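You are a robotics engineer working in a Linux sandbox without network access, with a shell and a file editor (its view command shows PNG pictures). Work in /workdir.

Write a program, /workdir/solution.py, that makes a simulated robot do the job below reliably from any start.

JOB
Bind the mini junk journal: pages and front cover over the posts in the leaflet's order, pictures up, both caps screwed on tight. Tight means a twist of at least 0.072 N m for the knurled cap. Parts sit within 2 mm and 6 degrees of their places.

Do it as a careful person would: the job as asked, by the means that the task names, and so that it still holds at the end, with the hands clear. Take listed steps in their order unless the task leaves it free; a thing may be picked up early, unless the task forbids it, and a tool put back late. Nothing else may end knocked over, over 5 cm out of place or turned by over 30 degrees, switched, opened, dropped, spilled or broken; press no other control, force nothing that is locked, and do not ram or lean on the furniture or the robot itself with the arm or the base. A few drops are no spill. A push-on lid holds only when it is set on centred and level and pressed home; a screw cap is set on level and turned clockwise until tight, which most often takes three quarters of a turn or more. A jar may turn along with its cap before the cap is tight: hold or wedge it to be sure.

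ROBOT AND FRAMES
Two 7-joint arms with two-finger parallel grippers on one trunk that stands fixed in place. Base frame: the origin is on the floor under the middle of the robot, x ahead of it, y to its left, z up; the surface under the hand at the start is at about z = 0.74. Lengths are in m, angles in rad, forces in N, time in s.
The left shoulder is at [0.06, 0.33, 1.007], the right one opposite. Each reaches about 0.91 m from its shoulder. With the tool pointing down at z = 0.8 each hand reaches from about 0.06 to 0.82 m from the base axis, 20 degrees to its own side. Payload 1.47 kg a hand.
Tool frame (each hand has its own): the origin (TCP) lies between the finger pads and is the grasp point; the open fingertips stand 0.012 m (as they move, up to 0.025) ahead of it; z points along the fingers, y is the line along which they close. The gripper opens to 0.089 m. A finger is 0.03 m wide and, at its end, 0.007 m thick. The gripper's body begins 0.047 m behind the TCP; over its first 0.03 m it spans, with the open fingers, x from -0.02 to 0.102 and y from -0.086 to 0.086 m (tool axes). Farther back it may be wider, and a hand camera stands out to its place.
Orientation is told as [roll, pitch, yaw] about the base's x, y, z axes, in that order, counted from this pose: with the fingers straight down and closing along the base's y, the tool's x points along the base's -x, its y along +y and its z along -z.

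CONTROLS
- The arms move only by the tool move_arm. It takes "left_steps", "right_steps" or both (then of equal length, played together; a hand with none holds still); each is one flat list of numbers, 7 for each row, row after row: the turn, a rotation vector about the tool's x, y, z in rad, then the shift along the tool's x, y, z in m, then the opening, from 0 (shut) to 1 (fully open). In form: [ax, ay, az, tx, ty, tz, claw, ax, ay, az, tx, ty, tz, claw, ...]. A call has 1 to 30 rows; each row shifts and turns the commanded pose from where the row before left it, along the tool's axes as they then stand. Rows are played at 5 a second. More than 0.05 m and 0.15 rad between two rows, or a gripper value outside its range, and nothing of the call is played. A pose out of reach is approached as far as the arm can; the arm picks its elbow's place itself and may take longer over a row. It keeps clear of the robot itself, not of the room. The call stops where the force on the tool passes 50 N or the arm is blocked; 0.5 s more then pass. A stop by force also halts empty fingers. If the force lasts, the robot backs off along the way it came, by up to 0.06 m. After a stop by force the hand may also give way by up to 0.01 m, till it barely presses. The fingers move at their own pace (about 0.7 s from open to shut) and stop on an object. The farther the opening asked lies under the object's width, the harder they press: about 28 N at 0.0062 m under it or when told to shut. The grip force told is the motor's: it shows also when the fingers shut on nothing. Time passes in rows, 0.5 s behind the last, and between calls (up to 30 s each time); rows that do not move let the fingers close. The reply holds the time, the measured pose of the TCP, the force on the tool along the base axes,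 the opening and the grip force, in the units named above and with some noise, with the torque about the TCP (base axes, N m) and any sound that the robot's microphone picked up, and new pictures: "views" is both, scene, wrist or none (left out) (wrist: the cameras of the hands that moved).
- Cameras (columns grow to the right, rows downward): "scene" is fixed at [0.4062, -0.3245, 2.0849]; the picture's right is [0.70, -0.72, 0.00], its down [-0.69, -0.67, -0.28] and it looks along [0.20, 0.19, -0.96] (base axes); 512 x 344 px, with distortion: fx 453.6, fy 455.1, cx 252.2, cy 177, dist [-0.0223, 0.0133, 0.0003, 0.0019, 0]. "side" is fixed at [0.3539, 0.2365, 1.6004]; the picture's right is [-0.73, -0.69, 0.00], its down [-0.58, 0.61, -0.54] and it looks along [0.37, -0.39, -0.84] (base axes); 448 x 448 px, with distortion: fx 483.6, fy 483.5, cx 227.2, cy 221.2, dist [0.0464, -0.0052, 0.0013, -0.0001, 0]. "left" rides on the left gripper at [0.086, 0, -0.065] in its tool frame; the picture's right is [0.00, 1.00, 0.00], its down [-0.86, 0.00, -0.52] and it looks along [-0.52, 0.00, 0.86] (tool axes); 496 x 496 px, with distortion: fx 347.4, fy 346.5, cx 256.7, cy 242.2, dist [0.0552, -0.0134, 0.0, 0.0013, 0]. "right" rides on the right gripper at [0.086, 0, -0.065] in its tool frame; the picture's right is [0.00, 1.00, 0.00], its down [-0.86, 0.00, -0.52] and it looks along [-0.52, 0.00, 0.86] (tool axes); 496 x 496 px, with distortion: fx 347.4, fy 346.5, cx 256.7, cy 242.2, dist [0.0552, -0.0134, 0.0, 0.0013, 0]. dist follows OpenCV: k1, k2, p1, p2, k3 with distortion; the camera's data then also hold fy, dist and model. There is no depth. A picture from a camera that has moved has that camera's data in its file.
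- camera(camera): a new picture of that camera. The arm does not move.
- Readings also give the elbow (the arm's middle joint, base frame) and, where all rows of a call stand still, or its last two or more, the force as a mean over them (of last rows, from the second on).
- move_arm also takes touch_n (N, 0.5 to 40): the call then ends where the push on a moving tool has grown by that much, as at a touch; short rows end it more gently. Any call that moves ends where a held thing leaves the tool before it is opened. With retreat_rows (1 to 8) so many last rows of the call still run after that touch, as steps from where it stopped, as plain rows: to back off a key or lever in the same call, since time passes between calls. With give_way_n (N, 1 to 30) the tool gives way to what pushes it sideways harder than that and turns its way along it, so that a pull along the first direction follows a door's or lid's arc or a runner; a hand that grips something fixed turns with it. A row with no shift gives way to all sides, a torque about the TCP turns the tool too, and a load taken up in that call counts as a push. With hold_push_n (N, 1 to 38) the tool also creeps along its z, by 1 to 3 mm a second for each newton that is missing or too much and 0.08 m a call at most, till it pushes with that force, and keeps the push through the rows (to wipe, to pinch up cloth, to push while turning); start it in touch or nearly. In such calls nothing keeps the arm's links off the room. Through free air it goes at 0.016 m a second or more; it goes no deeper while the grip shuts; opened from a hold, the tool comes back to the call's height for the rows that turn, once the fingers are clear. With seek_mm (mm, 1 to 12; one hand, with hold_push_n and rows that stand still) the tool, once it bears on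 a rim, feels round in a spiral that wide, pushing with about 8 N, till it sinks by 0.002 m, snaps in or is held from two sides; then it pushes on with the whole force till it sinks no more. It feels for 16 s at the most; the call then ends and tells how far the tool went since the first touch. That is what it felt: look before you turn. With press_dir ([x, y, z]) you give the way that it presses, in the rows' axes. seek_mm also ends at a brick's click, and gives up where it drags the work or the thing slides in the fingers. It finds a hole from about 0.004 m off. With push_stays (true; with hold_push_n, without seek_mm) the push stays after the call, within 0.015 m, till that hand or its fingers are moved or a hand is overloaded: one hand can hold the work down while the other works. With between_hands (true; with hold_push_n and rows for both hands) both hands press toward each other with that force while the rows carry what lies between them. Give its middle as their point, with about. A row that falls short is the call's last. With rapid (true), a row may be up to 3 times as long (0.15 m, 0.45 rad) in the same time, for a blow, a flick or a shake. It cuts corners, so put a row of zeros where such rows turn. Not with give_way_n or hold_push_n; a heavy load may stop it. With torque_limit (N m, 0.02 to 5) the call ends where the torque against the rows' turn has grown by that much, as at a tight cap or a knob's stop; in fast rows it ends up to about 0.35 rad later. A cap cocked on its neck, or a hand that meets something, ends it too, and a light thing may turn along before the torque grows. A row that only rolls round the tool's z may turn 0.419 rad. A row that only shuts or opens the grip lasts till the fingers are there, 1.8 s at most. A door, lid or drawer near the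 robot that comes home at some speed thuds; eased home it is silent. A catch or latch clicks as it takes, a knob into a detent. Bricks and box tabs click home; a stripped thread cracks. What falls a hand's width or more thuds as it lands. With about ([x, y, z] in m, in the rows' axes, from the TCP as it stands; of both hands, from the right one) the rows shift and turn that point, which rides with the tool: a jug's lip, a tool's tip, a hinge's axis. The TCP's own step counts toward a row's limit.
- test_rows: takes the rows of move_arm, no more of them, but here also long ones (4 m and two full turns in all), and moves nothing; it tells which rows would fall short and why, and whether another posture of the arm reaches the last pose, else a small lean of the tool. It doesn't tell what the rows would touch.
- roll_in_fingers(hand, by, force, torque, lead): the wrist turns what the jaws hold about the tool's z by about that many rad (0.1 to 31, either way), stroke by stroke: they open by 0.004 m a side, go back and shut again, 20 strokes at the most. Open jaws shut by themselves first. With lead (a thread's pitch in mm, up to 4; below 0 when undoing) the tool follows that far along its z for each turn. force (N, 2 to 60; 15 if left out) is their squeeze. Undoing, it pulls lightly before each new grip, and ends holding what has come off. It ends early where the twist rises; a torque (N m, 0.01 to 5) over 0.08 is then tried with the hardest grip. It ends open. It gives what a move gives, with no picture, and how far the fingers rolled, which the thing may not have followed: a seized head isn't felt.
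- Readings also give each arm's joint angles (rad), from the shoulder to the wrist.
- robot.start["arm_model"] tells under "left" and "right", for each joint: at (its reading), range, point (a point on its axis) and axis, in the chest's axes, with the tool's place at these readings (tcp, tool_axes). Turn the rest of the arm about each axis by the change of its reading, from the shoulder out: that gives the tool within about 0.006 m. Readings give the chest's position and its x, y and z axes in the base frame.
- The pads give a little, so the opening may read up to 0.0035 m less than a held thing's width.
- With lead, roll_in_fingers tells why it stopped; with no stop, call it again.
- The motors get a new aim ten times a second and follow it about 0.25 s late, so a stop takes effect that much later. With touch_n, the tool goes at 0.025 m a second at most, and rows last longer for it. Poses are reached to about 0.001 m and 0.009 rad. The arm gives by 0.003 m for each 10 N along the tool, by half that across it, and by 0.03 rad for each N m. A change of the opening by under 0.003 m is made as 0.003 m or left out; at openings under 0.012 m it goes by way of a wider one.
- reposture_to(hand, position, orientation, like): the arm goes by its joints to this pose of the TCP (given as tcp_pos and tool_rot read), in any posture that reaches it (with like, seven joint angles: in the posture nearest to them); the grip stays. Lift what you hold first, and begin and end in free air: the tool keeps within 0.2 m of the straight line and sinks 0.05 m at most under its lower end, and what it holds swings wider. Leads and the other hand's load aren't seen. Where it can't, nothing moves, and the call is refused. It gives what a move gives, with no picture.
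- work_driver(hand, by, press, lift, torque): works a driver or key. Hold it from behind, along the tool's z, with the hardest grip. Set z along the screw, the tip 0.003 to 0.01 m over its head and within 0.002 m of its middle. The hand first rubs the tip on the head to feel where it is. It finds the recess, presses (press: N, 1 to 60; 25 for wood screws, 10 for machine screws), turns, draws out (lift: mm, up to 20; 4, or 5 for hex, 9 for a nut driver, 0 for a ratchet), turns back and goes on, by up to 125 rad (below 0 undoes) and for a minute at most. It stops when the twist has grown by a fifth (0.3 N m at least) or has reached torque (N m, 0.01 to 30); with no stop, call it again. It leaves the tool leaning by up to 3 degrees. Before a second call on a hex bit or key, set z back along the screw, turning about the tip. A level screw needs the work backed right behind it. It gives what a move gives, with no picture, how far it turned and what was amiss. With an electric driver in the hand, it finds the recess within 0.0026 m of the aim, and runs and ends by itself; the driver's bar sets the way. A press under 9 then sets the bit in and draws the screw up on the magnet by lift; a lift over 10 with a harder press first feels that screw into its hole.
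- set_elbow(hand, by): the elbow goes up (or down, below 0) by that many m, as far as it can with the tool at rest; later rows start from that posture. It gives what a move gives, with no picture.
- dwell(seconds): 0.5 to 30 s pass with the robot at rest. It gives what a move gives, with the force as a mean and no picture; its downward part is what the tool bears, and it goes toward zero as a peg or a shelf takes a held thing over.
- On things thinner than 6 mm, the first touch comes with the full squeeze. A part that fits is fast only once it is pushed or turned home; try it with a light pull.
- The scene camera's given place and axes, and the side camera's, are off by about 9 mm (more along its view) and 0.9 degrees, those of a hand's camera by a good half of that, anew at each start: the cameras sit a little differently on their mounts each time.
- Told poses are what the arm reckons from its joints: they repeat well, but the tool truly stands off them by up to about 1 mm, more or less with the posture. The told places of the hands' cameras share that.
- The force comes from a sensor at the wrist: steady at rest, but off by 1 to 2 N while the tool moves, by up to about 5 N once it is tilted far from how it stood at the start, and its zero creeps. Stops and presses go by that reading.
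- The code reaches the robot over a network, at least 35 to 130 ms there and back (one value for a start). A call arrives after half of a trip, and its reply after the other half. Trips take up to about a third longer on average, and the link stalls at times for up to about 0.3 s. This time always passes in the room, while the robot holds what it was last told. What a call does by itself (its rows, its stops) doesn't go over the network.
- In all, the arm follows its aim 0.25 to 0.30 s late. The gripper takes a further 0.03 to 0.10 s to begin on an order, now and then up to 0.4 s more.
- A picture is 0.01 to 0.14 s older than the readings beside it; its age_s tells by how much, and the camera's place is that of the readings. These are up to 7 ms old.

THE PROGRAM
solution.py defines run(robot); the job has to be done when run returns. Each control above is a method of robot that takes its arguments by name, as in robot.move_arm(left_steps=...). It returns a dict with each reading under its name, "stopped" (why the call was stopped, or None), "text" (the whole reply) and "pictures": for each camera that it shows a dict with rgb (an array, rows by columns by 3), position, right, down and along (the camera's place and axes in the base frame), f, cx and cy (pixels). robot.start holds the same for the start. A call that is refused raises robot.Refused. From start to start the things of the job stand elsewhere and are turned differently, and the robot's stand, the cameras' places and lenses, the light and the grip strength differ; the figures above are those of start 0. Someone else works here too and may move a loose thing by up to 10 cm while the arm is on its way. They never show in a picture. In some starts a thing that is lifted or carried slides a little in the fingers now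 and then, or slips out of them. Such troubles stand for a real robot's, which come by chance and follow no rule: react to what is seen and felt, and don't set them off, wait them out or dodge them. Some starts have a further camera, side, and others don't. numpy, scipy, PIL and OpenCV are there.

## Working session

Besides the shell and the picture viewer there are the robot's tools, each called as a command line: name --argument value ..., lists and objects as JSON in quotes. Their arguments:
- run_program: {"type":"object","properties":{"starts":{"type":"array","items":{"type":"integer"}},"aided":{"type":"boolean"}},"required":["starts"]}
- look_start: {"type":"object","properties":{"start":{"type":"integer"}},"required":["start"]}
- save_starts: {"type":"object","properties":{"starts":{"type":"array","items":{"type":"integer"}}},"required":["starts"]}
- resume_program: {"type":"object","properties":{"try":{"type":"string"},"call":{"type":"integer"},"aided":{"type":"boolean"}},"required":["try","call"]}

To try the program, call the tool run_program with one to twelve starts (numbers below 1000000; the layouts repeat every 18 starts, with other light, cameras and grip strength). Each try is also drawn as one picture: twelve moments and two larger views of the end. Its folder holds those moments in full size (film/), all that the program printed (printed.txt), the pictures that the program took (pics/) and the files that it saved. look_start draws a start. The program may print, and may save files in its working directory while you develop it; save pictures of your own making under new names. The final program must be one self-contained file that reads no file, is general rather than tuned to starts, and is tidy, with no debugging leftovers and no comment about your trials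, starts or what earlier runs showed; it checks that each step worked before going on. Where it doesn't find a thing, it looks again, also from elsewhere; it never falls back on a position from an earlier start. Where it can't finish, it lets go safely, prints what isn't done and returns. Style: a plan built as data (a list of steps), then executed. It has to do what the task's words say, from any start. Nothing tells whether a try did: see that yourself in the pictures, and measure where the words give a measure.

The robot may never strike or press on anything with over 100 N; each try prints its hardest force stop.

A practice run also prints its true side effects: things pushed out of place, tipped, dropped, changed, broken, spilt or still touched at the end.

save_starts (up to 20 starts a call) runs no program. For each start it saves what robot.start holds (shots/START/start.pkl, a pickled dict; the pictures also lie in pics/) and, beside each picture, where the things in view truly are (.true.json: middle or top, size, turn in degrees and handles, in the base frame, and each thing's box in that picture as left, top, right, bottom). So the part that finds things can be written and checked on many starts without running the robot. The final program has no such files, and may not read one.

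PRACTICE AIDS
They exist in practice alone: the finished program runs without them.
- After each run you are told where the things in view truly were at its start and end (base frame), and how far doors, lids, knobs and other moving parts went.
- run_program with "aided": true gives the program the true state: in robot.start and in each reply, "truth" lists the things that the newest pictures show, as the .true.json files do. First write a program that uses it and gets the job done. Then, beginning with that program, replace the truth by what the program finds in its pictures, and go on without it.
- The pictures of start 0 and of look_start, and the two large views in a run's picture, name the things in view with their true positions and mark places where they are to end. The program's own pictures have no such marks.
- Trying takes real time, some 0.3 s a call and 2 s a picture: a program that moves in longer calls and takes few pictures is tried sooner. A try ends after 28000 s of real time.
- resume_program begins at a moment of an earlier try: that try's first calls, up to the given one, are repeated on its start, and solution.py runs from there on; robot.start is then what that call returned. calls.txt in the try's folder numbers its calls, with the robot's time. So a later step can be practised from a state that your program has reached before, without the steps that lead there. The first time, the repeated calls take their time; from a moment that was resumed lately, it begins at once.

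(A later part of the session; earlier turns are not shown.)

```bash
cd /workdir && sed -n 1,420p solution.py
```

```text
"""Binds the mini junk journal.

The hands survey the table, calibrate their cameras on a page and read the leaflet.  From
that a plan (a list of steps) is built, and then carried out with a check after every step.
Lengths are in m, angles in rad, poses are 4 x 4 matrices in the base frame.
"""
from dataclasses import dataclass
from itertools import combinations, product

import cv2
import numpy as np
from scipy.ndimage import gaussian_filter1d, maximum_filter
from scipy.optimize import least_squares
from scipy.spatial.transform import Rotation

# ---------------------------------------------------------------- the kit and the robot

TABLE_Z = 0.74
BOARD_HEIGHT, RISER_HEIGHT = 0.007, 0.018               # of the drying boards
HOLES = np.array([[-0.019, 0.03], [-0.019, -0.03]])     # also the posts, in a sheet's frame
HOLE_RADIUS = 0.0028
BAND_EDGE = -0.011                                      # the back cover's spine band ends here
LABEL = (0.008, 0.002)                                  # the middle of the front cover's label
POST_TIPS = np.c_[HOLES, [0.021, 0.021]]                # in the back cover's frame
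POST_PROFILE = [(0.0024, -0.006), (0.0024, -0.0007), (0.0017, 0.0)]     # radius, height over tip
POST_WIDTH = 0.0048
CAP_WIDTH = 0.0128                                      # and as high; its frame lies in its middle
THREAD_TRAVEL, THREAD_TURN = 0.0027, 24.0               # from setting a cap on to its seat
CAP_PROFILE = [(0.0058, -0.0064), (0.0064, -0.0058), (0.0064, 0.0042), (0.0056, 0.0054), (0.002, 0.006)]

# log(red / green) and log(blue / green), with the table top as white
COLOURS = {"blue": (-0.32, 0.35), "green": (-0.44, -0.41), "purple": (0.30, 0.47),
           "pink": (0.46, 0.15), "yellow": (0.15, -0.89), "brown": (0.32, -0.32),
           "maroon": (0.60, 0.04), "brass": (0.24, -0.95)}
PAGE_COLOURS = ("blue", "green", "pink", "purple", "yellow")

FULL_OPENING = 0.0888
FULL_STRETCH = 0.646
DEFLECTION = 0.008          # how far a gripped thing may pull the tool off its aim
TRAVEL_Z = TABLE_Z + 0.11
FINGER_HALF_WIDTH = 0.015
CAMERA_PLACE = np.array([0.086, 0.0, -0.065])
CAMERA_TILT = 0.544
HAND_CORNERS = np.array([(0.115, 0.05, -0.05), (0.115, -0.05, -0.05), (0.115, 0.05, -0.1), (0.115, -0.05, -0.1),
                         (0.02, 0.086, -0.047), (0.02, -0.086, -0.047), (0.015, 0.0, 0.02)])
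TOOL_DOWN = np.diag([-1.0, 1.0, -1.0])
UP = np.array([0.0, 0.0, 1.0])

# ---------------------------------------------------------------- the way of working

ATTEMPTS = 16
LEANS = (0.3, 0.45, 0.6, 0.75)
LEVEL = 0.07                # the most tilt of a sheet that lies flat
GRIP_DEPTH = 0.007          # how far the fingers reach below a sheet that lies on risers
CAP_GRIP_HEIGHT = 0.0017    # how far they stay above what a cap stands on
CARRY_LIFT = 0.032
SHEET_OPENING = 0.074
SIDE_PLAY = 0.011           # how much wider than a thing the fingers open
TIPPING_LEAN = 1.0          # a fallen cap is taken from above, and set down at this lean
TIPPING_HOLD = (0.0, 0.009)                             # lean, and how far the pads stand off the cap
CAP_HOLDS = [(lean, 0.0) for lean in (0.0, *LEANS, 0.88, 1.0)] + [TIPPING_HOLD, (0.0, 0.012), (0.0, -0.012)]
STROKE = 2.0
SEATING_TORQUE = 0.05       # N m; a cap that resists this twist has come to its seat
DRAWING_TORQUE = 0.11       # it is drawn up with this one, or till the fingers slip ...
PROOF_TORQUE = 0.08         # ... and must then stand this one (tight is 0.072)
WORK_AREA = np.array([(x, y, 0) for x in np.linspace(-0.046, 0.046, 9) for y in np.linspace(-0.056, 0.056, 11)])
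COVER_AREA = WORK_AREA * (0.61, 0.86, 1)
TIPPING_AREA = np.array([(x, y, 0.0) if x > -0.05 else (x, 2 * y, 0.026)        # under the leaning hand
                         for x in np.linspace(-0.2, 0.025, 19) for y in np.linspace(-0.025, 0.025, 7)])
THREADING_OFFSETS = 0.0007 * np.array([(0, 0), (0, 0), (0, 1), (0, -1), (1, 0), (-1, 0)])

# turn from the arm's bearing, lean, distance, and offset of the point that is looked at
CALIBRATION_VIEWS = [(0, 0.4, 0.25, (0, 0)), (0, 0.4, 0.15, (0, 0)), (0, 0.4, 0.17, (-0.04, 0.04)),
                     (0, 0.4, 0.17, (-0.04, -0.04)), (0.8, 0.3, 0.16, (0, 0)), (-0.8, 0.3, 0.16, (0, 0)),
                     (0, 0.15, 0.16, (0, 0)), (0, 0.8, 0.17, (0, 0))]
# the arm, and its x and y, for a look at the leaflet
READING_PLACES = [(0, 0.4, -0.22), (0, 0.4, -0.04), (0, 0.4, -0.4), (1, 0.4, 0.14), (0, 0.5, -0.3), (1, 0.5, 0.0)]
OVERHEAD_VIEWS = [(0.2, 0), (0.4, 0), (0.6, 0), (0.8, 0), (0.8, 0.3), (0.9, 0.5)]       # lean and slant


class Trouble(Exception):
    """A step did not work out; it may be tried again."""


@dataclass
class Sheet:
    """A page or a cover.  Its frame lies in the middle of its top face, with y along the
    spine and the holes toward -x."""
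    name: str
    colour: str
    width: float
    length: float
    thickness: float
    pose: np.ndarray = None
    home: np.ndarray = None         # where it lay at first

    @property
    def level_pose(self):
        """The pose without its tilt, at the height of the lower long edge."""
        low = self.pose[2, 3] - abs(self.pose[2, 0]) * self.width / 2
        return flat_pose(*self.pose[:2, 3], low, np.arctan2(-self.pose[0, 1], self.pose[1, 1]))

    @property
    def span(self):
        """The width as seen from above."""
        return self.width * np.hypot(*self.pose[:2, 0])

    def overlaps(self, pose):
        """Whether it lies over a part of a sheet at this pose."""
        return self.pose is not None and self.distance(apply(pose, COVER_AREA)).min() < -0.002

    def distance(self, points):
        """How far the points are from the sheet, seen from above."""
        local = np.abs(apply(np.linalg.inv(self.pose), points))
        return np.maximum(local[..., 0] - self.width / 2, local[..., 1] - self.length / 2)


@dataclass(eq=False)
class Cap:
    """A loose cap.  One that lies has its head toward its frame's x."""
    pose: np.ndarray
    attitude: str = "upright"       # or "lying", "upside down", "askew"

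    @property
    def place(self):
        return self.pose[:3, 3]

    def distance(self, points):
        return np.linalg.norm((points - self.place)[..., :2], axis=-1) - CAP_WIDTH / 2


# ---------------------------------------------------------------- geometry

def frame(rotation=np.eye(3), position=(0.0, 0.0, 0.0)):
    pose = np.eye(4)
    pose[:3, :3], pose[:3, 3] = rotation, position
    return pose


def turn(vector):
    return cv2.Rodrigues(np.asarray(vector, float))[0]


def turn_vector(rotation):
    return Rotation.from_matrix(rotation).as_rotvec()


def nudge(six):
    return frame(turn(six[3:]), six[:3])


def offset_of(pose):
    """The shift and the turn of a pose as six numbers; `nudge` does the reverse."""
    return np.r_[pose[:3, 3], turn_vector(pose[:3, :3])]


def flat_pose(x, y, z, yaw):
    return frame(turn(UP * yaw), (x, y, z))


def shifted(pose, offset):
    return frame(pose[:3, :3], pose[:3, 3] + offset)


def apply(pose, points):
    return np.asarray(points) @ pose[:3, :3].T + pose[:3, 3]


def yaw_of(pose):
    return np.arctan2(pose[1, 0], pose[0, 0])


def tilt_of(pose):
    return np.arccos(np.clip(pose[2, 2], -1.0, 1.0))


def wrap(angle):
    return (angle + np.pi) % (2 * np.pi) - np.pi


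def direction(heading):
    return np.array([np.cos(heading), np.sin(heading), 0.0])


def gap(a, b):
    """Horizontal distance of two points."""
    return float(np.hypot(a[0] - b[0], a[1] - b[1]))


def ring(count):
    angles = np.linspace(0, 2 * np.pi, count, endpoint=False)
    return np.c_[np.cos(angles), np.sin(angles), np.zeros(count)]


# ---------------------------------------------------------------- pictures

class View:
    """A picture of a hand camera.  `mount` corrects the camera's told place, `cast` its colours."""

    def __init__(self, picture, mount, cast):
        self.rgb = np.asarray(picture["rgb"], np.float32)
        u, _, v = np.linalg.svd(np.array([picture[k] for k in ("right", "down", "along")]).T)
        self.told = frame(u @ v, picture["position"])
        self.mount = mount
        self.focal = np.array([picture["f"], picture.get("fy", picture["f"])])
        self.centre = np.array([picture["cx"], picture["cy"]])
        self.lens = np.array(picture.get("dist", np.zeros(5)), float)
        white = self._white(cast)
        balanced = (cv2.GaussianBlur(self.rgb, (0, 0), 0.9) + 1) / white
        self.yellowness = (self.rgb / white @ (0, 2, -2)).astype(np.float32)
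        logs = np.log(balanced)
        self.chroma = np.dstack([logs[..., 0] - logs[..., 1], logs[..., 2] - logs[..., 1]])
        self.saturation = np.linalg.norm(self.chroma, axis=2)
        self.brightness = balanced.max(axis=2)
        self.clear = self._not_fingers()

    def _white(self, cast):
        tint, level = tints_and_levels(self.rgb)
        grey = (np.abs(tint - cast).max(axis=1) < 0.12) & (level > 0.5 * np.percentile(level, 95))
        if grey.sum() < 100:
            return np.exp(cast) * np.percentile(level, 95)
        return np.exp(np.median(tint[grey], axis=0)) * np.percentile(level[grey], 75)

    def _not_fingers(self):
        dark = ((self.brightness < 0.33) & (self.saturation < 0.25)) | (self.brightness < 0.13)
        dark = cv2.morphologyEx(dark.astype(np.uint8), cv2.MORPH_OPEN, np.ones((5, 5)))
        _, labels = cv2.connectedComponents(dark)
        fingers = np.isin(labels, labels[-1][labels[-1] > 0]).astype(np.uint8)
        clear = 1 - cv2.dilate(fingers, np.ones((9, 9)))
        clear[:3], clear[-3:], clear[:, :3], clear[:, -3:] = 0, 0, 0, 0
        return clear.astype(np.float32)

    @property
    def pose(self):
        return self.told @ self.mount

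    @property
    def eye(self):
        return self.pose[:3, 3]

    def project(self, points, mount=None):
        pose = self.pose if mount is None else self.told @ mount
        local = (points - pose[:3, 3]) @ pose[:3, :3]
        depth = np.maximum(local[..., 2], 1e-3)
        x, y = np.clip(local[..., 0] / depth, -1.5, 1.5), np.clip(local[..., 1] / depth, -1.5, 1.5)
        k1, k2, p1, p2, k3 = self.lens
        r = x * x + y * y
        gain = 1 + r * (k1 + r * (k2 + r * k3))
        bent = np.stack([x * gain + 2 * p1 * x * y + p2 * (r + 2 * x * x),
                         y * gain + 2 * p2 * x * y + p1 * (r + 2 * y * y)], axis=-1)
        return bent * self.focal + self.centre

    def ray(self, pixel):
        bent = ((np.asarray(pixel, float) - self.centre) / self.focal).reshape(1, 1, 2)
        ray = self.pose[:3, :3] @ np.r_[cv2.undistortPoints(bent, np.eye(3), self.lens).ravel(), 1]
        return ray / np.linalg.norm(ray)

    def likeness(self, colour):
        """How much each pixel looks like the colour, 0 to 1."""
        if colour == "table":
            return ramp(self.saturation, 0.2, 0.12) * ramp(self.brightness, 0.35, 0.45)
        a, b = COLOURS[colour]
        off = np.abs(wrap(np.arctan2(self.chroma[..., 1], self.chroma[..., 0]) - np.arctan2(b, a)))
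        slack = {"brown": 0.14, "maroon": 0.2, "pink": 0.22, "yellow": 0.2, "brass": 0.25}
        slack = slack.get(colour, 0.35)
        like = ramp(off, 1.4 * slack, 0.6 * slack)
        like *= ramp(self.saturation / np.hypot(a, b), 0.35, 0.55)
        if colour == "brown":
            like *= ramp(self.brightness, 0.85, 0.7)
        return like.astype(np.float32)

    def on_level(self, point, height):
        """The point at this height that is seen in the same place."""
        return point + (self.eye - point) * (height - point[2]) / (self.eye[2] - point[2])

    def sample(self, image, points):
        return lookup(image, self.project(points))


def tints_and_levels(rgb):
    pixels = np.asarray(rgb, np.float32)[::4, ::4].reshape(-1, 3) + 1
    return np.log(pixels) - np.log(pixels).mean(axis=1, keepdims=True), pixels.mean(axis=1)


def colour_cast(picture):
    """The tint of the table top, from a picture that mostly shows it."""
    tint, level = tints_and_levels(picture["rgb"])
    return np.median(tint[level > np.percentile(level, 60)], axis=0)


def ramp(values, zero, one):
    return np.clip((values - zero) / (one - zero), 0.0, 1.0)


def lookup(image, pixels, how=cv2.INTER_LINEAR):
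    grid = pixels.astype(np.float32)
    if grid.ndim == 2:
        return cv2.remap(image, grid[None], None, how)[0]
    return cv2.remap(image, grid, None, how)


def plane_grid(centre, radius, step):
    """A level square of points; rows run along x and columns along y."""
    span = np.arange(-round(radius / step), round(radius / step) + 1) * step
    x, y = np.meshgrid(span, span, indexing="ij")
    return np.dstack([x + centre[0], y + centre[1], np.full_like(x, centre[2])])


# ---------------------------------------------------------------- finding things roughly

def search_sheet(view, sheet, centre, radius, allowed=None):
    """Best match of the sheet's coloured rectangle on the level of `centre`: (score, pose)."""
    step = 0.002
    grid = plane_grid(centre, radius + 0.06, step)
    clear = view.sample(view.clear, grid)
    own = view.sample(view.likeness(sheet.colour), grid) * clear
    band = view.sample(view.likeness("maroon"), grid) * clear * (sheet.colour == "brown")
    pale = view.sample(ramp(view.saturation, 0.34, 0.24), grid) * clear
    inside = np.hypot(*(grid[..., :2] - centre[:2]).transpose(2, 0, 1)) <= radius
    if allowed is not None:
        inside &= allowed(grid)
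    inside &= cv2.blur(own, (21, 21)) > 0.15
    if not inside.any():
        return 0.0, None
    rows, cols = np.nonzero(inside)
    window = np.s_[max(rows.min() - 33, 0):rows.max() + 34, max(cols.min() - 33, 0):cols.max() + 34]
    grid, clear, own, band, pale, inside = (a[window] for a in (grid, clear, own, band, pale, inside))

    def share(image, mask):
        kernel = mask.astype(np.float32) / mask.sum()
        seen = cv2.filter2D(clear, -1, kernel, borderType=cv2.BORDER_CONSTANT)
        return cv2.filter2D(image, -1, kernel, borderType=cv2.BORDER_CONSTANT) / np.maximum(seen, 0.7)

    patch = plane_grid((0, 0, 0), 0.066, step)
    best = (0.0, None)
    for yaw in np.arange(0, 2 * np.pi if sheet.colour == "brown" else np.pi, np.pi / 30):
        x, y, _ = (patch @ turn(UP * yaw)).transpose(2, 0, 1)
        out = np.maximum(np.abs(x) - sheet.width / 2, np.abs(y) - sheet.length / 2)
        if sheet.name == "back cover":
            score = (0.6 * share(own, (out < 0) & (x > BAND_EDGE)) - 0.3
                     + 0.7 * share(band, (out < 0) & (x < BAND_EDGE)))
        else:
            score = share(own - band, out < 0)
        if sheet.name == "front cover":
            off_label = np.maximum(np.abs(x - LABEL[0]) - 0.015, np.abs(y - LABEL[1]) - 0.005)
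            beside = share(own, (off_label > 0.002) & (out < 0) & (np.abs(y) < 0.016))
            score += 0.4 * np.minimum(share(pale, off_label < -0.001), beside) - 0.15
        score = (score - 0.7 * share(own + band, (out > 0.001) & (out < 0.009))) * inside
        index = np.unravel_index(np.argmax(score), score.shape)
        if score[index] > best[0]:
            best = (float(score[index]), flat_pose(*grid[index], yaw))
    return best


def search_caps(view, centre, radius):
    """Places on the level of `centre` where a brass thing of a cap's size is seen."""
    step = 0.001
    grid = plane_grid(centre, radius + 0.02, step)
    clear = view.sample(view.clear, grid)
    brass = view.sample(view.likeness("brass"), grid) * clear > 0.5
    brass = cv2.morphologyEx(brass.astype(np.uint8), cv2.MORPH_CLOSE, np.ones((3, 3)))
    brass = cv2.morphologyEx(brass, cv2.MORPH_OPEN, np.ones((3, 3)))
    count, labels, stats, _ = cv2.connectedComponentsWithStats(brass)
    found = []
    for label in range(1, count):
        if 70 < stats[label, cv2.CC_STAT_AREA] < 420:
            cells = np.argwhere(labels == label)
            short, long = sorted(cv2.minAreaRect(cells.astype(np.float32))[1])
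            place = grid[labels == label].mean(axis=0)
            if short > 8 and long < 30 and gap(place, centre) < radius:
                found.append(place)
    return sorted(found, key=lambda place: gap(place, centre))


# ---------------------------------------------------------------- fitting shapes to edges

def sheet_edges(sheet, eye):
    """Points of the outline as seen from `eye` (the sheet's frame), with outward normals."""
    points, normals = [], []
    for nx, ny, count in ((1, 0, 26), (-1, 0, 26), (0, 1, 16), (0, -1, 16)):
        normal = np.array([nx, ny, 0.0])
        middle = normal * (sheet.width / 2, sheet.length / 2, 0)
        if (eye - middle) @ normal > 0:
            middle[2] = -sheet.thickness
        along = np.array([ny * sheet.width, nx * sheet.length, 0])
        points.append(middle + np.linspace(-0.46, 0.46, count)[:, None] * along)
        normals.append(np.tile(normal, (count, 1)))
    normals = np.vstack(normals)
    return np.vstack(points), np.cross(UP, normals), normals


def hole_edges():
    normals = np.vstack([ring(14)] * 2)
    points = np.repeat(np.c_[HOLES, [0, 0]], 14, axis=0) + HOLE_RADIUS * normals
    return points, np.cross(UP, normals), -normals


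def round_edges(profile, base, eye, with_foot=True):
    """The silhouette of an upright turned part, as points, tangents and outward normals."""
    rims = np.vstack([base + radius * ring(48) + UP * height for radius, height in profile])
    look = (base - eye) / np.linalg.norm(base - eye)
    across = np.linalg.svd(look[None])[2][1:]
    rays = rims - eye
    seen = (rays @ across.T) / (rays @ look)[:, None]
    hull = cv2.convexHull((seen * 1e3).astype(np.float32), returnPoints=False).ravel()
    points, tangents = [], []
    for i, j in zip(hull, np.roll(hull, -1)):
        if with_foot or max(i, j) >= 48:
            side = rims[j] - rims[i]
            count = max(1, round(np.linalg.norm(side) / 0.0008))
            points += [rims[i] + side * (k + 0.5) / count for k in range(count)]
            tangents += [side / np.linalg.norm(side)] * count
    points, tangents = np.array(points), np.array(tangents)
    normals = np.cross(tangents, look)
    normals *= np.sign(np.sum(normals * (points - points.mean(axis=0)), axis=1))[:, None]
    return points, tangents, normals


def joined(*edge_sets):
    return tuple(np.vstack(parts) for parts in zip(*edge_sets))
```

run_program --starts '[3006,3007,3008,3009,3010,3011,3012,3013,3014,3015,3016,3017]' --aided false

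```text
start 3006: the program ran to its end; ended at 955 s after 452 calls; force stops 0; side effects: none; picture: runs/048_start3006/film.png
truly, at the start (base frame, m): back cover middle [0.683, -0.174, 0.752], turned -20.0 degrees; blue journal page middle [0.733, -0.403, 0.759], turned -97.0 degrees; yellow journal page middle [0.747, -0.015, 0.759], turned -62.0 degrees; green journal page middle [0.722, -0.498, 0.759], turned -97.0 degrees; pink journal page middle [0.658, 0.152, 0.759], turned -62.0 degrees; purple journal page middle [0.745, -0.309, 0.759], turned -97.0 degrees; front cover middle [0.706, 0.07, 0.759], turned -62.0 degrees; knurled cap middle [0.861, 0.005, 0.747], turned -170.0 degrees; knurled cap middle [0.754, -0.213, 0.747], turned -10.0 degrees; drying board middle [0.706, 0.07, 0.749], turned -62.0 degrees
truly, at the end (base frame, m): back cover middle [0.678, -0.114, 0.752], turned 88.0 degrees; blue journal page middle [0.682, -0.114, 0.744], turned 88.0 degrees; yellow journal page middle [0.682, -0.114, 0.746], turned 88.0 degrees; green journal page middle [0.682, -0.114, 0.748], turned 88.0 degrees; pink journal page middle [0.682, -0.114, 0.75], turned 89.0 degrees; purple journal page middle [0.682, -0.114, 0.752], turned 89.0 degrees; front cover middle [0.678, -0.114, 0.754], turned 88.0 degrees; knurled cap middle [0.708, -0.134, 0.762], turned -175.0 degrees; knurled cap middle [0.648, -0.132, 0.762], turned -171.0 degrees; drying board middle [0.737, -0.404, 0.749], turned -97.0 degrees
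The journal is bound.

start 3007: the program ran to its end; ended at 879 s after 468 calls; force stops 0; side effects: none; picture: runs/048_start3007/film.png
truly, at the start (base frame, m): back cover middle [0.716, -0.111, 0.752], turned -108.0 degrees; blue journal page middle [0.679, -0.299, 0.759], turned -89.0 degrees; yellow journal page middle [0.651, -0.014, 0.759], turned -86.0 degrees; green journal page middle [0.68, -0.394, 0.759], turned -89.0 degrees; pink journal page middle [0.637, 0.175, 0.759], turned -86.0 degrees; purple journal page middle [0.678, -0.204, 0.759], turned -89.0 degrees; front cover middle [0.648, 0.081, 0.759], turned -86.0 degrees; knurled cap middle [0.73, 0.123, 0.747], turned -156.0 degrees; knurled cap middle [0.783, -0.175, 0.747], turned 176.0 degrees; drying board middle [0.648, 0.081, 0.749], turned -86.0 degrees; drying board middle [0.683, -0.298, 0.749], turned -89.0 degrees
truly, at the end (base frame, m): back cover middle [0.657, -0.113, 0.752], turned 89.0 degrees; blue journal page middle [0.661, -0.113, 0.744], turned 89.0 degrees; yellow journal page middle [0.661, -0.113, 0.746], turned 89.0 degrees; green journal page middle [0.661, -0.113, 0.748], turned 89.0 degrees; pink journal page middle [0.661, -0.113, 0.75], turned 89.0 degrees; purple journal page middle [0.661, -0.113, 0.752], turned 89.0 degrees; front cover middle [0.657, -0.113, 0.754], turned 89.0 degrees; knurled cap middle [0.687, -0.133, 0.762], turned -154.0 degrees; knurled cap middle [0.627, -0.131, 0.762], turned 15.0 degrees; drying board middle [0.683, -0.298, 0.749], turned -89.0 degrees
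lay the back cover within reach of both hands: stopped in row 2 (right hand): the held thing left the tool; the commanded pose is now the measured one
The journal is bound.

start 3008: the program ran to its end; ended at 900 s after 470 calls; force stops 0; side effects: none; picture: runs/048_start3008/film.png
truly, at the start (base frame, m): back cover middle [0.687, -0.065, 0.752], turned -111.0 degrees; blue journal page middle [0.634, -0.293, 0.759], turned -112.0 degrees; yellow journal page middle [0.551, -0.088, 0.759], turned -89.0 degrees; green journal page middle [0.599, -0.382, 0.759], turned -112.0 degrees; pink journal page middle [0.548, 0.102, 0.759], turned -89.0 degrees; purple journal page middle [0.669, -0.205, 0.759], turned -112.0 degrees; front cover middle [0.553, 0.007, 0.759], turned -89.0 degrees; knurled cap middle [0.678, 0.097, 0.747], turned -24.0 degrees; knurled cap middle [0.75, -0.224, 0.747], turned 81.0 degrees; drying board middle [0.553, 0.007, 0.749], turned -89.0 degrees; drying board middle [0.638, -0.295, 0.749], turned -112.0 degrees; leaflet middle [0.957, -0.01, 0.873], turned -107.0 degrees
truly, at the end (base frame, m): back cover middle [0.679, -0.089, 0.752], turned 80.0 degrees; blue journal page middle [0.683, -0.089, 0.744], turned 81.0 degrees; yellow journal page middle [0.683, -0.089, 0.746], turned 80.0 degrees; green journal page middle [0.683, -0.089, 0.748], turned 80.0 degrees; pink journal page middle [0.683, -0.089, 0.75], turned 80.0 degrees; purple journal page middle [0.683, -0.089, 0.752], turned 80.0 degrees; front cover middle [0.679, -0.089, 0.754], turned 80.0 degrees; knurled cap middle [0.705, -0.113, 0.762], turned -33.0 degrees; knurled cap middle [0.646, -0.102, 0.762], turned -55.0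 degrees; drying board middle [0.638, -0.295, 0.749], turned -112.0 degrees
The journal is bound.

start 3009: the program ran to its end; ended at 883 s after 452 calls; force stops 0; side effects: none; picture: runs/048_start3009/film.png
truly, at the start (base frame, m): back cover middle [0.721, -0.204, 0.752], turned -80.0 degrees; blue journal page middle [0.651, -0.433, 0.759], turned -106.0 degrees; yellow journal page middle [0.632, -0.107, 0.759], turned -69.0 degrees; green journal page middle [0.624, -0.524, 0.759], turned -106.0 degrees; pink journal page middle [0.563, 0.07, 0.759], turned -69.0 degrees; purple journal page middle [0.677, -0.341, 0.759], turned -106.0 degrees; front cover middle [0.601, -0.017, 0.759], turned -69.0 degrees; knurled cap middle [0.717, -0.074, 0.747], turned 175.0 degrees; knurled cap middle [0.807, -0.273, 0.747], turned 175.0 degrees; drying board middle [0.601, -0.017, 0.749], turned -69.0 degrees; drying board middle [0.654, -0.434, 0.749], turned -106.0 degrees
truly, at the end (base frame, m): back cover middle [0.595, -0.208, 0.752], turned 81.0 degrees; blue journal page middle [0.599, -0.209, 0.744], turned 81.0 degrees; yellow journal page middle [0.599, -0.209, 0.746], turned 81.0 degrees; green journal page middle [0.599, -0.209, 0.748], turned 81.0 degrees; pink journal page middle [0.599, -0.209, 0.75], turned 81.0 degrees; purple journal page middle [0.599, -0.209, 0.752], turned 81.0 degrees; front cover middle [0.595, -0.208, 0.754], turned 81.0 degrees; knurled cap middle [0.563, -0.222, 0.762], turned 5.0 degrees; knurled cap middle [0.622, -0.232, 0.762], turned -167.0 degrees; drying board middle [0.654, -0.434, 0.749], turned -106.0 degrees
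The journal is bound.

start 3010: the program ran to its end; ended at 1009 s after 536 calls; force stops 0; side effects: none; picture: runs/048_start3010/film.png
truly, at the start (base frame, m): back cover middle [0.728, -0.26, 0.752], turned -100.0 degrees; blue journal page middle [0.673, -0.46, 0.759], turned -86.0 degrees; yellow journal page middle [0.695, -0.156, 0.759], turned -67.0 degrees; green journal page middle [0.679, -0.555, 0.759], turned -86.0 degrees; pink journal page middle [0.621, 0.019, 0.759], turned -67.0 degrees; purple journal page middle [0.667, -0.365, 0.759], turned -86.0 degrees; front cover middle [0.662, -0.067, 0.759], turned -67.0 degrees; knurled cap middle [0.776, -0.058, 0.747], turned 171.0 degrees; knurled cap middle [0.794, -0.362, 0.747], turned 159.0 degrees; drying board middle [0.662, -0.067, 0.749], turned -67.0 degrees
truly, at the end (base frame, m): back cover middle [0.597, -0.221, 0.752], turned 89.0 degrees; blue journal page middle [0.601, -0.221, 0.744], turned 89.0 degrees; yellow journal page middle [0.601, -0.221, 0.746], turned 89.0 degrees; green journal page middle [0.601, -0.221, 0.748], turned 89.0 degrees; pink journal page middle [0.601, -0.221, 0.75], turned 90.0 degrees; purple journal page middle [0.601, -0.221, 0.752], turned 90.0 degrees; front cover middle [0.597, -0.221, 0.754], turned 90.0 degrees; knurled cap middle [0.627, -0.24, 0.762], turned -45.0 degrees; knurled cap middle [0.567, -0.24, 0.762], turned 15.0 degrees; drying board middle [0.677, -0.459, 0.749], turned -86.0 degrees
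set the second cap on its post: stopped in row 8 (right hand): the held thing left the tool; the commanded pose is now the measured one
The journal is bound.

start 3011: the program ran to its end; ended at 919 s after 459 calls; force stops 0; side effects: none; picture: runs/048_start3011/film.png
truly, at the start (base frame, m): back cover middle [0.742, -0.214, 0.752], turned -132.0 degrees; blue journal page middle [0.706, -0.475, 0.759], turned -74.0 degrees; yellow journal page middle [0.595, -0.22, 0.759], turned -91.0 degrees; green journal page middle [0.733, -0.567, 0.759], turned -74.0 degrees; pink journal page middle [0.597, -0.03, 0.759], turned -91.0 degrees; purple journal page middle [0.679, -0.384, 0.759], turned -74.0 degrees; front cover middle [0.6, -0.125, 0.759], turned -91.0 degrees; knurled cap middle [0.844, -0.136, 0.747], turned -8.0 degrees; knurled cap middle [0.808, -0.305, 0.747], turned 125.0 degrees; drying board middle [0.6, -0.125, 0.749], turned -91.0 degrees; drying board middle [0.709, -0.474, 0.749], turned -74.0 degrees
truly, at the end (base frame, m): back cover middle [0.655, 0.079, 0.752], turned 89.0 degrees; blue journal page middle [0.659, 0.079, 0.744], turned 89.0 degrees; yellow journal page middle [0.659, 0.078, 0.746], turned 89.0 degrees; green journal page middle [0.659, 0.078, 0.748], turned 89.0 degrees; pink journal page middle [0.659, 0.078, 0.75], turned 89.0 degrees; purple journal page middle [0.659, 0.078, 0.752], turned 89.0 degrees; front cover middle [0.655, 0.079, 0.754], turned 89.0 degrees; knurled cap middle [0.625, 0.06, 0.762], turned -158.0 degrees; knurled cap middle [0.685, 0.059, 0.762], turned 175.0 degrees; drying board middle [0.709, -0.474, 0.749], turned -74.0 degrees; drying board middle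 [0.6, -0.125, 0.749], turned -91.0 degrees
The journal is bound.

start 3012: the program ran to its end; ended at 897 s after 457 calls; force stops 0; side effects: none; picture: runs/048_start3012/film.png
truly, at the start (base frame, m): back cover middle [0.636, -0.07, 0.752], turned -22.0 degrees; blue journal page middle [0.644, -0.306, 0.759], turned -88.0 degrees; yellow journal page middle [0.662, 0.056, 0.759], turned -103.0 degrees; green journal page middle [0.647, -0.401, 0.759], turned -88.0 degrees; pink journal page middle [0.704, 0.242, 0.759], turned -103.0 degrees; purple journal page middle [0.641, -0.212, 0.759], turned -88.0 degrees; front cover middle [0.687, 0.148, 0.759], turned -103.0 degrees; knurled cap middle [0.823, 0.017, 0.747], turned 92.0 degrees; knurled cap middle [0.848, -0.138, 0.747], turned -156.0 degrees; drying board middle [0.648, -0.306, 0.749], turned -88.0 degrees; drying board middle [0.687, 0.148, 0.749], turned -103.0 degrees
truly, at the end (base frame, m): back cover middle [0.666, -0.075, 0.752], turned 89.0 degrees; blue journal page middle [0.67, -0.075, 0.744], turned 89.0 degrees; yellow journal page middle [0.67, -0.075, 0.746], turned 90.0 degrees; green journal page middle [0.67, -0.075, 0.748], turned 90.0 degrees; pink journal page middle [0.67, -0.075, 0.75], turned 90.0 degrees; purple journal page middle [0.67, -0.075, 0.752], turned 90.0 degrees; front cover middle [0.666, -0.075, 0.754], turned 90.0 degrees; knurled cap middle [0.636, -0.093, 0.762], turned -76.0 degrees; knurled cap middle [0.696, -0.094, 0.762], turned -131.0 degrees; drying board middle [0.648, -0.306, 0.749], turned -88.0 degrees
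The journal is bound.

start 3013: the program ran to its end; ended at 957 s after 472 calls; force stops 0; side effects: none; picture: runs/048_start3013/film.png
truly, at the start (base frame, m): back cover middle [0.712, -0.059, 0.752], turned 135.0 degrees; blue journal page middle [0.64, -0.285, 0.759], turned -66.0 degrees; yellow journal page middle [0.706, 0.055, 0.759], turned -84.0 degrees; green journal page middle [0.678, -0.372, 0.759], turned -66.0 degrees; pink journal page middle [0.686, 0.244, 0.759], turned -84.0 degrees; purple journal page middle [0.602, -0.198, 0.759], turned -66.0 degrees; front cover middle [0.7, 0.149, 0.759], turned -84.0 degrees; knurled cap middle [0.822, 0.08, 0.747], turned -145.0 degrees; knurled cap middle [0.809, -0.152, 0.747], turned 44.0 degrees; drying board middle [0.643, -0.283, 0.749], turned -66.0 degrees; drying board middle [0.7, 0.149, 0.749], turned -84.0 degrees
truly, at the end (base frame, m): back cover middle [0.677, -0.09, 0.752], turned 75.0 degrees; blue journal page middle [0.681, -0.091, 0.744], turned 75.0 degrees; yellow journal page middle [0.681, -0.091, 0.746], turned 76.0 degrees; green journal page middle [0.681, -0.091, 0.748], turned 75.0 degrees; pink journal page middle [0.681, -0.091, 0.75], turned 76.0 degrees; purple journal page middle [0.681, -0.091, 0.752], turned 75.0 degrees; front cover middle [0.677, -0.09, 0.754], turned 76.0 degrees; knurled cap middle [0.701, -0.116, 0.762], turned -151.0 degrees; knurled cap middle [0.643, -0.101, 0.762], turned -127.0 degrees; drying board middle [0.643, -0.283, 0.749], turned -66.0 degrees
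screw the second cap tight: the right arm fell short of a pose
The journal is bound.

start 3014: the program ran to its end; ended at 920 s after 449 calls; force stops 0; side effects: none; picture: runs/048_start3014/film.png
truly, at the start (base frame, m): back cover middle [0.737, -0.204, 0.752], turned -175.0 degrees; blue journal page middle [0.618, -0.437, 0.759], turned -56.0 degrees; yellow journal page middle [0.67, -0.087, 0.759], turned -79.0 degrees; green journal page middle [0.671, -0.515, 0.759], turned -56.0 degrees; pink journal page middle [0.633, 0.099, 0.759], turned -79.0 degrees; purple journal page middle [0.564, -0.358, 0.759], turned -56.0 degrees; front cover middle [0.655, 0.007, 0.759], turned -79.0 degrees; knurled cap middle [0.76, -0.115, 0.747], turned 171.0 degrees; knurled cap middle [0.779, -0.383, 0.747], turned 141.0 degrees; drying board middle [0.621, -0.434, 0.749], turned -56.0 degrees; drying board middle [0.655, 0.007, 0.749], turned -79.0 degrees
truly, at the end (base frame, m): back cover middle [0.596, -0.186, 0.752], turned 80.0 degrees; blue journal page middle [0.6, -0.187, 0.744], turned 80.0 degrees; yellow journal page middle [0.6, -0.187, 0.746], turned 80.0 degrees; green journal page middle [0.599, -0.187, 0.748], turned 80.0 degrees; pink journal page middle [0.6, -0.187, 0.75], turned 80.0 degrees; purple journal page middle [0.6, -0.187, 0.752], turned 80.0 degrees; front cover middle [0.596, -0.186, 0.754], turned 80.0 degrees; knurled cap middle [0.563, -0.199, 0.762], turned -3.0 degrees; knurled cap middle [0.622, -0.21, 0.762], turned 172.0 degrees; drying board middle [0.621, -0.434, 0.749], turned -56.0 degrees
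The journal is bound.

start 3015: the program ran to its end; ended at 958 s after 475 calls; force stops 0; side effects: none; picture: runs/048_start3015/film.png
truly, at the start (base frame, m): back cover middle [0.714, -0.121, 0.752], turned -117.0 degrees; blue journal page middle [0.651, -0.366, 0.759], turned -122.0 degrees; yellow journal page middle [0.615, 0.009, 0.759], turned -90.0 degrees; green journal page middle [0.6, -0.446, 0.759], turned -122.0 degrees; pink journal page middle [0.615, 0.199, 0.759], turned -90.0 degrees; purple journal page middle [0.702, -0.285, 0.759], turned -122.0 degrees; front cover middle [0.619, 0.104, 0.759], turned -90.0 degrees; knurled cap middle [0.804, -0.079, 0.747], turned -173.0 degrees; knurled cap middle [0.793, -0.225, 0.747], turned -58.0 degrees; drying board middle [0.619, 0.104, 0.749], turned -90.0 degrees; drying board middle [0.654, -0.368, 0.749], turned -122.0 degrees
truly, at the end (base frame, m): back cover middle [0.656, -0.099, 0.752], turned 90.0 degrees; blue journal page middle [0.66, -0.099, 0.744], turned 90.0 degrees; yellow journal page middle [0.659, -0.099, 0.746], turned 91.0 degrees; green journal page middle [0.659, -0.099, 0.748], turned 91.0 degrees; pink journal page middle [0.659, -0.099, 0.75], turned 91.0 degrees; purple journal page middle [0.66, -0.099, 0.752], turned 91.0 degrees; front cover middle [0.656, -0.099, 0.754], turned 91.0 degrees; knurled cap middle [0.626, -0.118, 0.762], turned 25.0 degrees; knurled cap middle [0.686, -0.118, 0.762], turned -30.0 degrees; drying board middle [0.654, -0.368, 0.749], turned -122.0 degrees
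set the first cap on its post: the cap is not between the fingers
The journal is bound.

start 3016: the program ran to its end; ended at 1003 s after 472 calls; force stops 0; side effects: none; picture: runs/048_start3016/film.png
truly, at the start (base frame, m): back cover middle [0.751, -0.152, 0.752], turned -88.0 degrees; blue journal page middle [0.655, -0.427, 0.759], turned -107.0 degrees; yellow journal page middle [0.591, 0.035, 0.759], turned -118.0 degrees; green journal page middle [0.628, -0.518, 0.759], turned -107.0 degrees; pink journal page middle [0.681, 0.202, 0.759], turned -118.0 degrees; purple journal page middle [0.683, -0.336, 0.759], turned -107.0 degrees; front cover middle [0.639, 0.116, 0.759], turned -118.0 degrees; knurled cap middle [0.742, -0.083, 0.747], turned 159.0 degrees; knurled cap middle [0.782, -0.297, 0.747], turned -50.0 degrees; drying board middle [0.659, -0.428, 0.749], turned -107.0 degrees; drying board middle [0.639, 0.116, 0.749], turned -118.0 degrees
truly, at the end (base frame, m): back cover middle [0.677, -0.087, 0.752], turned 79.0 degrees; blue journal page middle [0.681, -0.088, 0.744], turned 80.0 degrees; yellow journal page middle [0.681, -0.088, 0.746], turned 80.0 degrees; green journal page middle [0.681, -0.088, 0.748], turned 80.0 degrees; pink journal page middle [0.681, -0.088, 0.75], turned 80.0 degrees; purple journal page middle [0.681, -0.088, 0.752], turned 80.0 degrees; front cover middle [0.678, -0.088, 0.754], turned 80.0 degrees; knurled cap middle [0.644, -0.101, 0.762], turned -21.0 degrees; knurled cap middle [0.703, -0.112, 0.762], turned 1.0 degrees; drying board middle [0.659, -0.428, 0.749], turned -107.0 degrees
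set the second cap on its post: the cap is not between the fingers
The journal is bound.

start 3017: the program ran to its end; ended at 930 s after 472 calls; force stops 0; side effects: none; picture: runs/048_start3017/film.png
truly, at the start (base frame, m): back cover middle [0.723, -0.074, 0.752], turned -132.0 degrees; blue journal page middle [0.649, -0.286, 0.759], turned -72.0 degrees; yellow journal page middle [0.661, 0.077, 0.759], turned -87.0 degrees; green journal page middle [0.678, -0.376, 0.759], turned -72.0 degrees; pink journal page middle [0.652, 0.267, 0.759], turned -87.0 degrees; purple journal page middle [0.621, -0.195, 0.759], turned -72.0 degrees; front cover middle [0.66, 0.172, 0.759], turned -87.0 degrees; knurled cap middle [0.765, 0.075, 0.747], turned 157.0 degrees; knurled cap middle [0.762, -0.224, 0.747], turned 157.0 degrees; drying board middle [0.66, 0.172, 0.749], turned -87.0 degrees; drying board middle [0.653, -0.284, 0.749], turned -72.0 degrees
truly, at the end (base frame, m): back cover middle [0.669, -0.087, 0.752], turned 89.0 degrees; blue journal page middle [0.673, -0.087, 0.744], turned 89.0 degrees; yellow journal page middle [0.672, -0.087, 0.746], turned 89.0 degrees; green journal page middle [0.672, -0.087, 0.748], turned 89.0 degrees; pink journal page middle [0.673, -0.087, 0.75], turned 89.0 degrees; purple journal page middle [0.673, -0.087, 0.752], turned 89.0 degrees; front cover middle [0.669, -0.087, 0.754], turned 90.0 degrees; knurled cap middle [0.639, -0.106, 0.762], turned -22.0 degrees; knurled cap middle [0.699, -0.107, 0.762], turned -173.0 degrees; drying board middle [0.653, -0.284, 0.749], turned -72.0 degrees; drying board middle [0.66, 0.172, 0.749], turned -87.0 degrees
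lay the back cover within reach of both hands: stopped in row 3 (right hand): the held thing left the tool; the commanded pose is now the measured one
The journal is bound.
```

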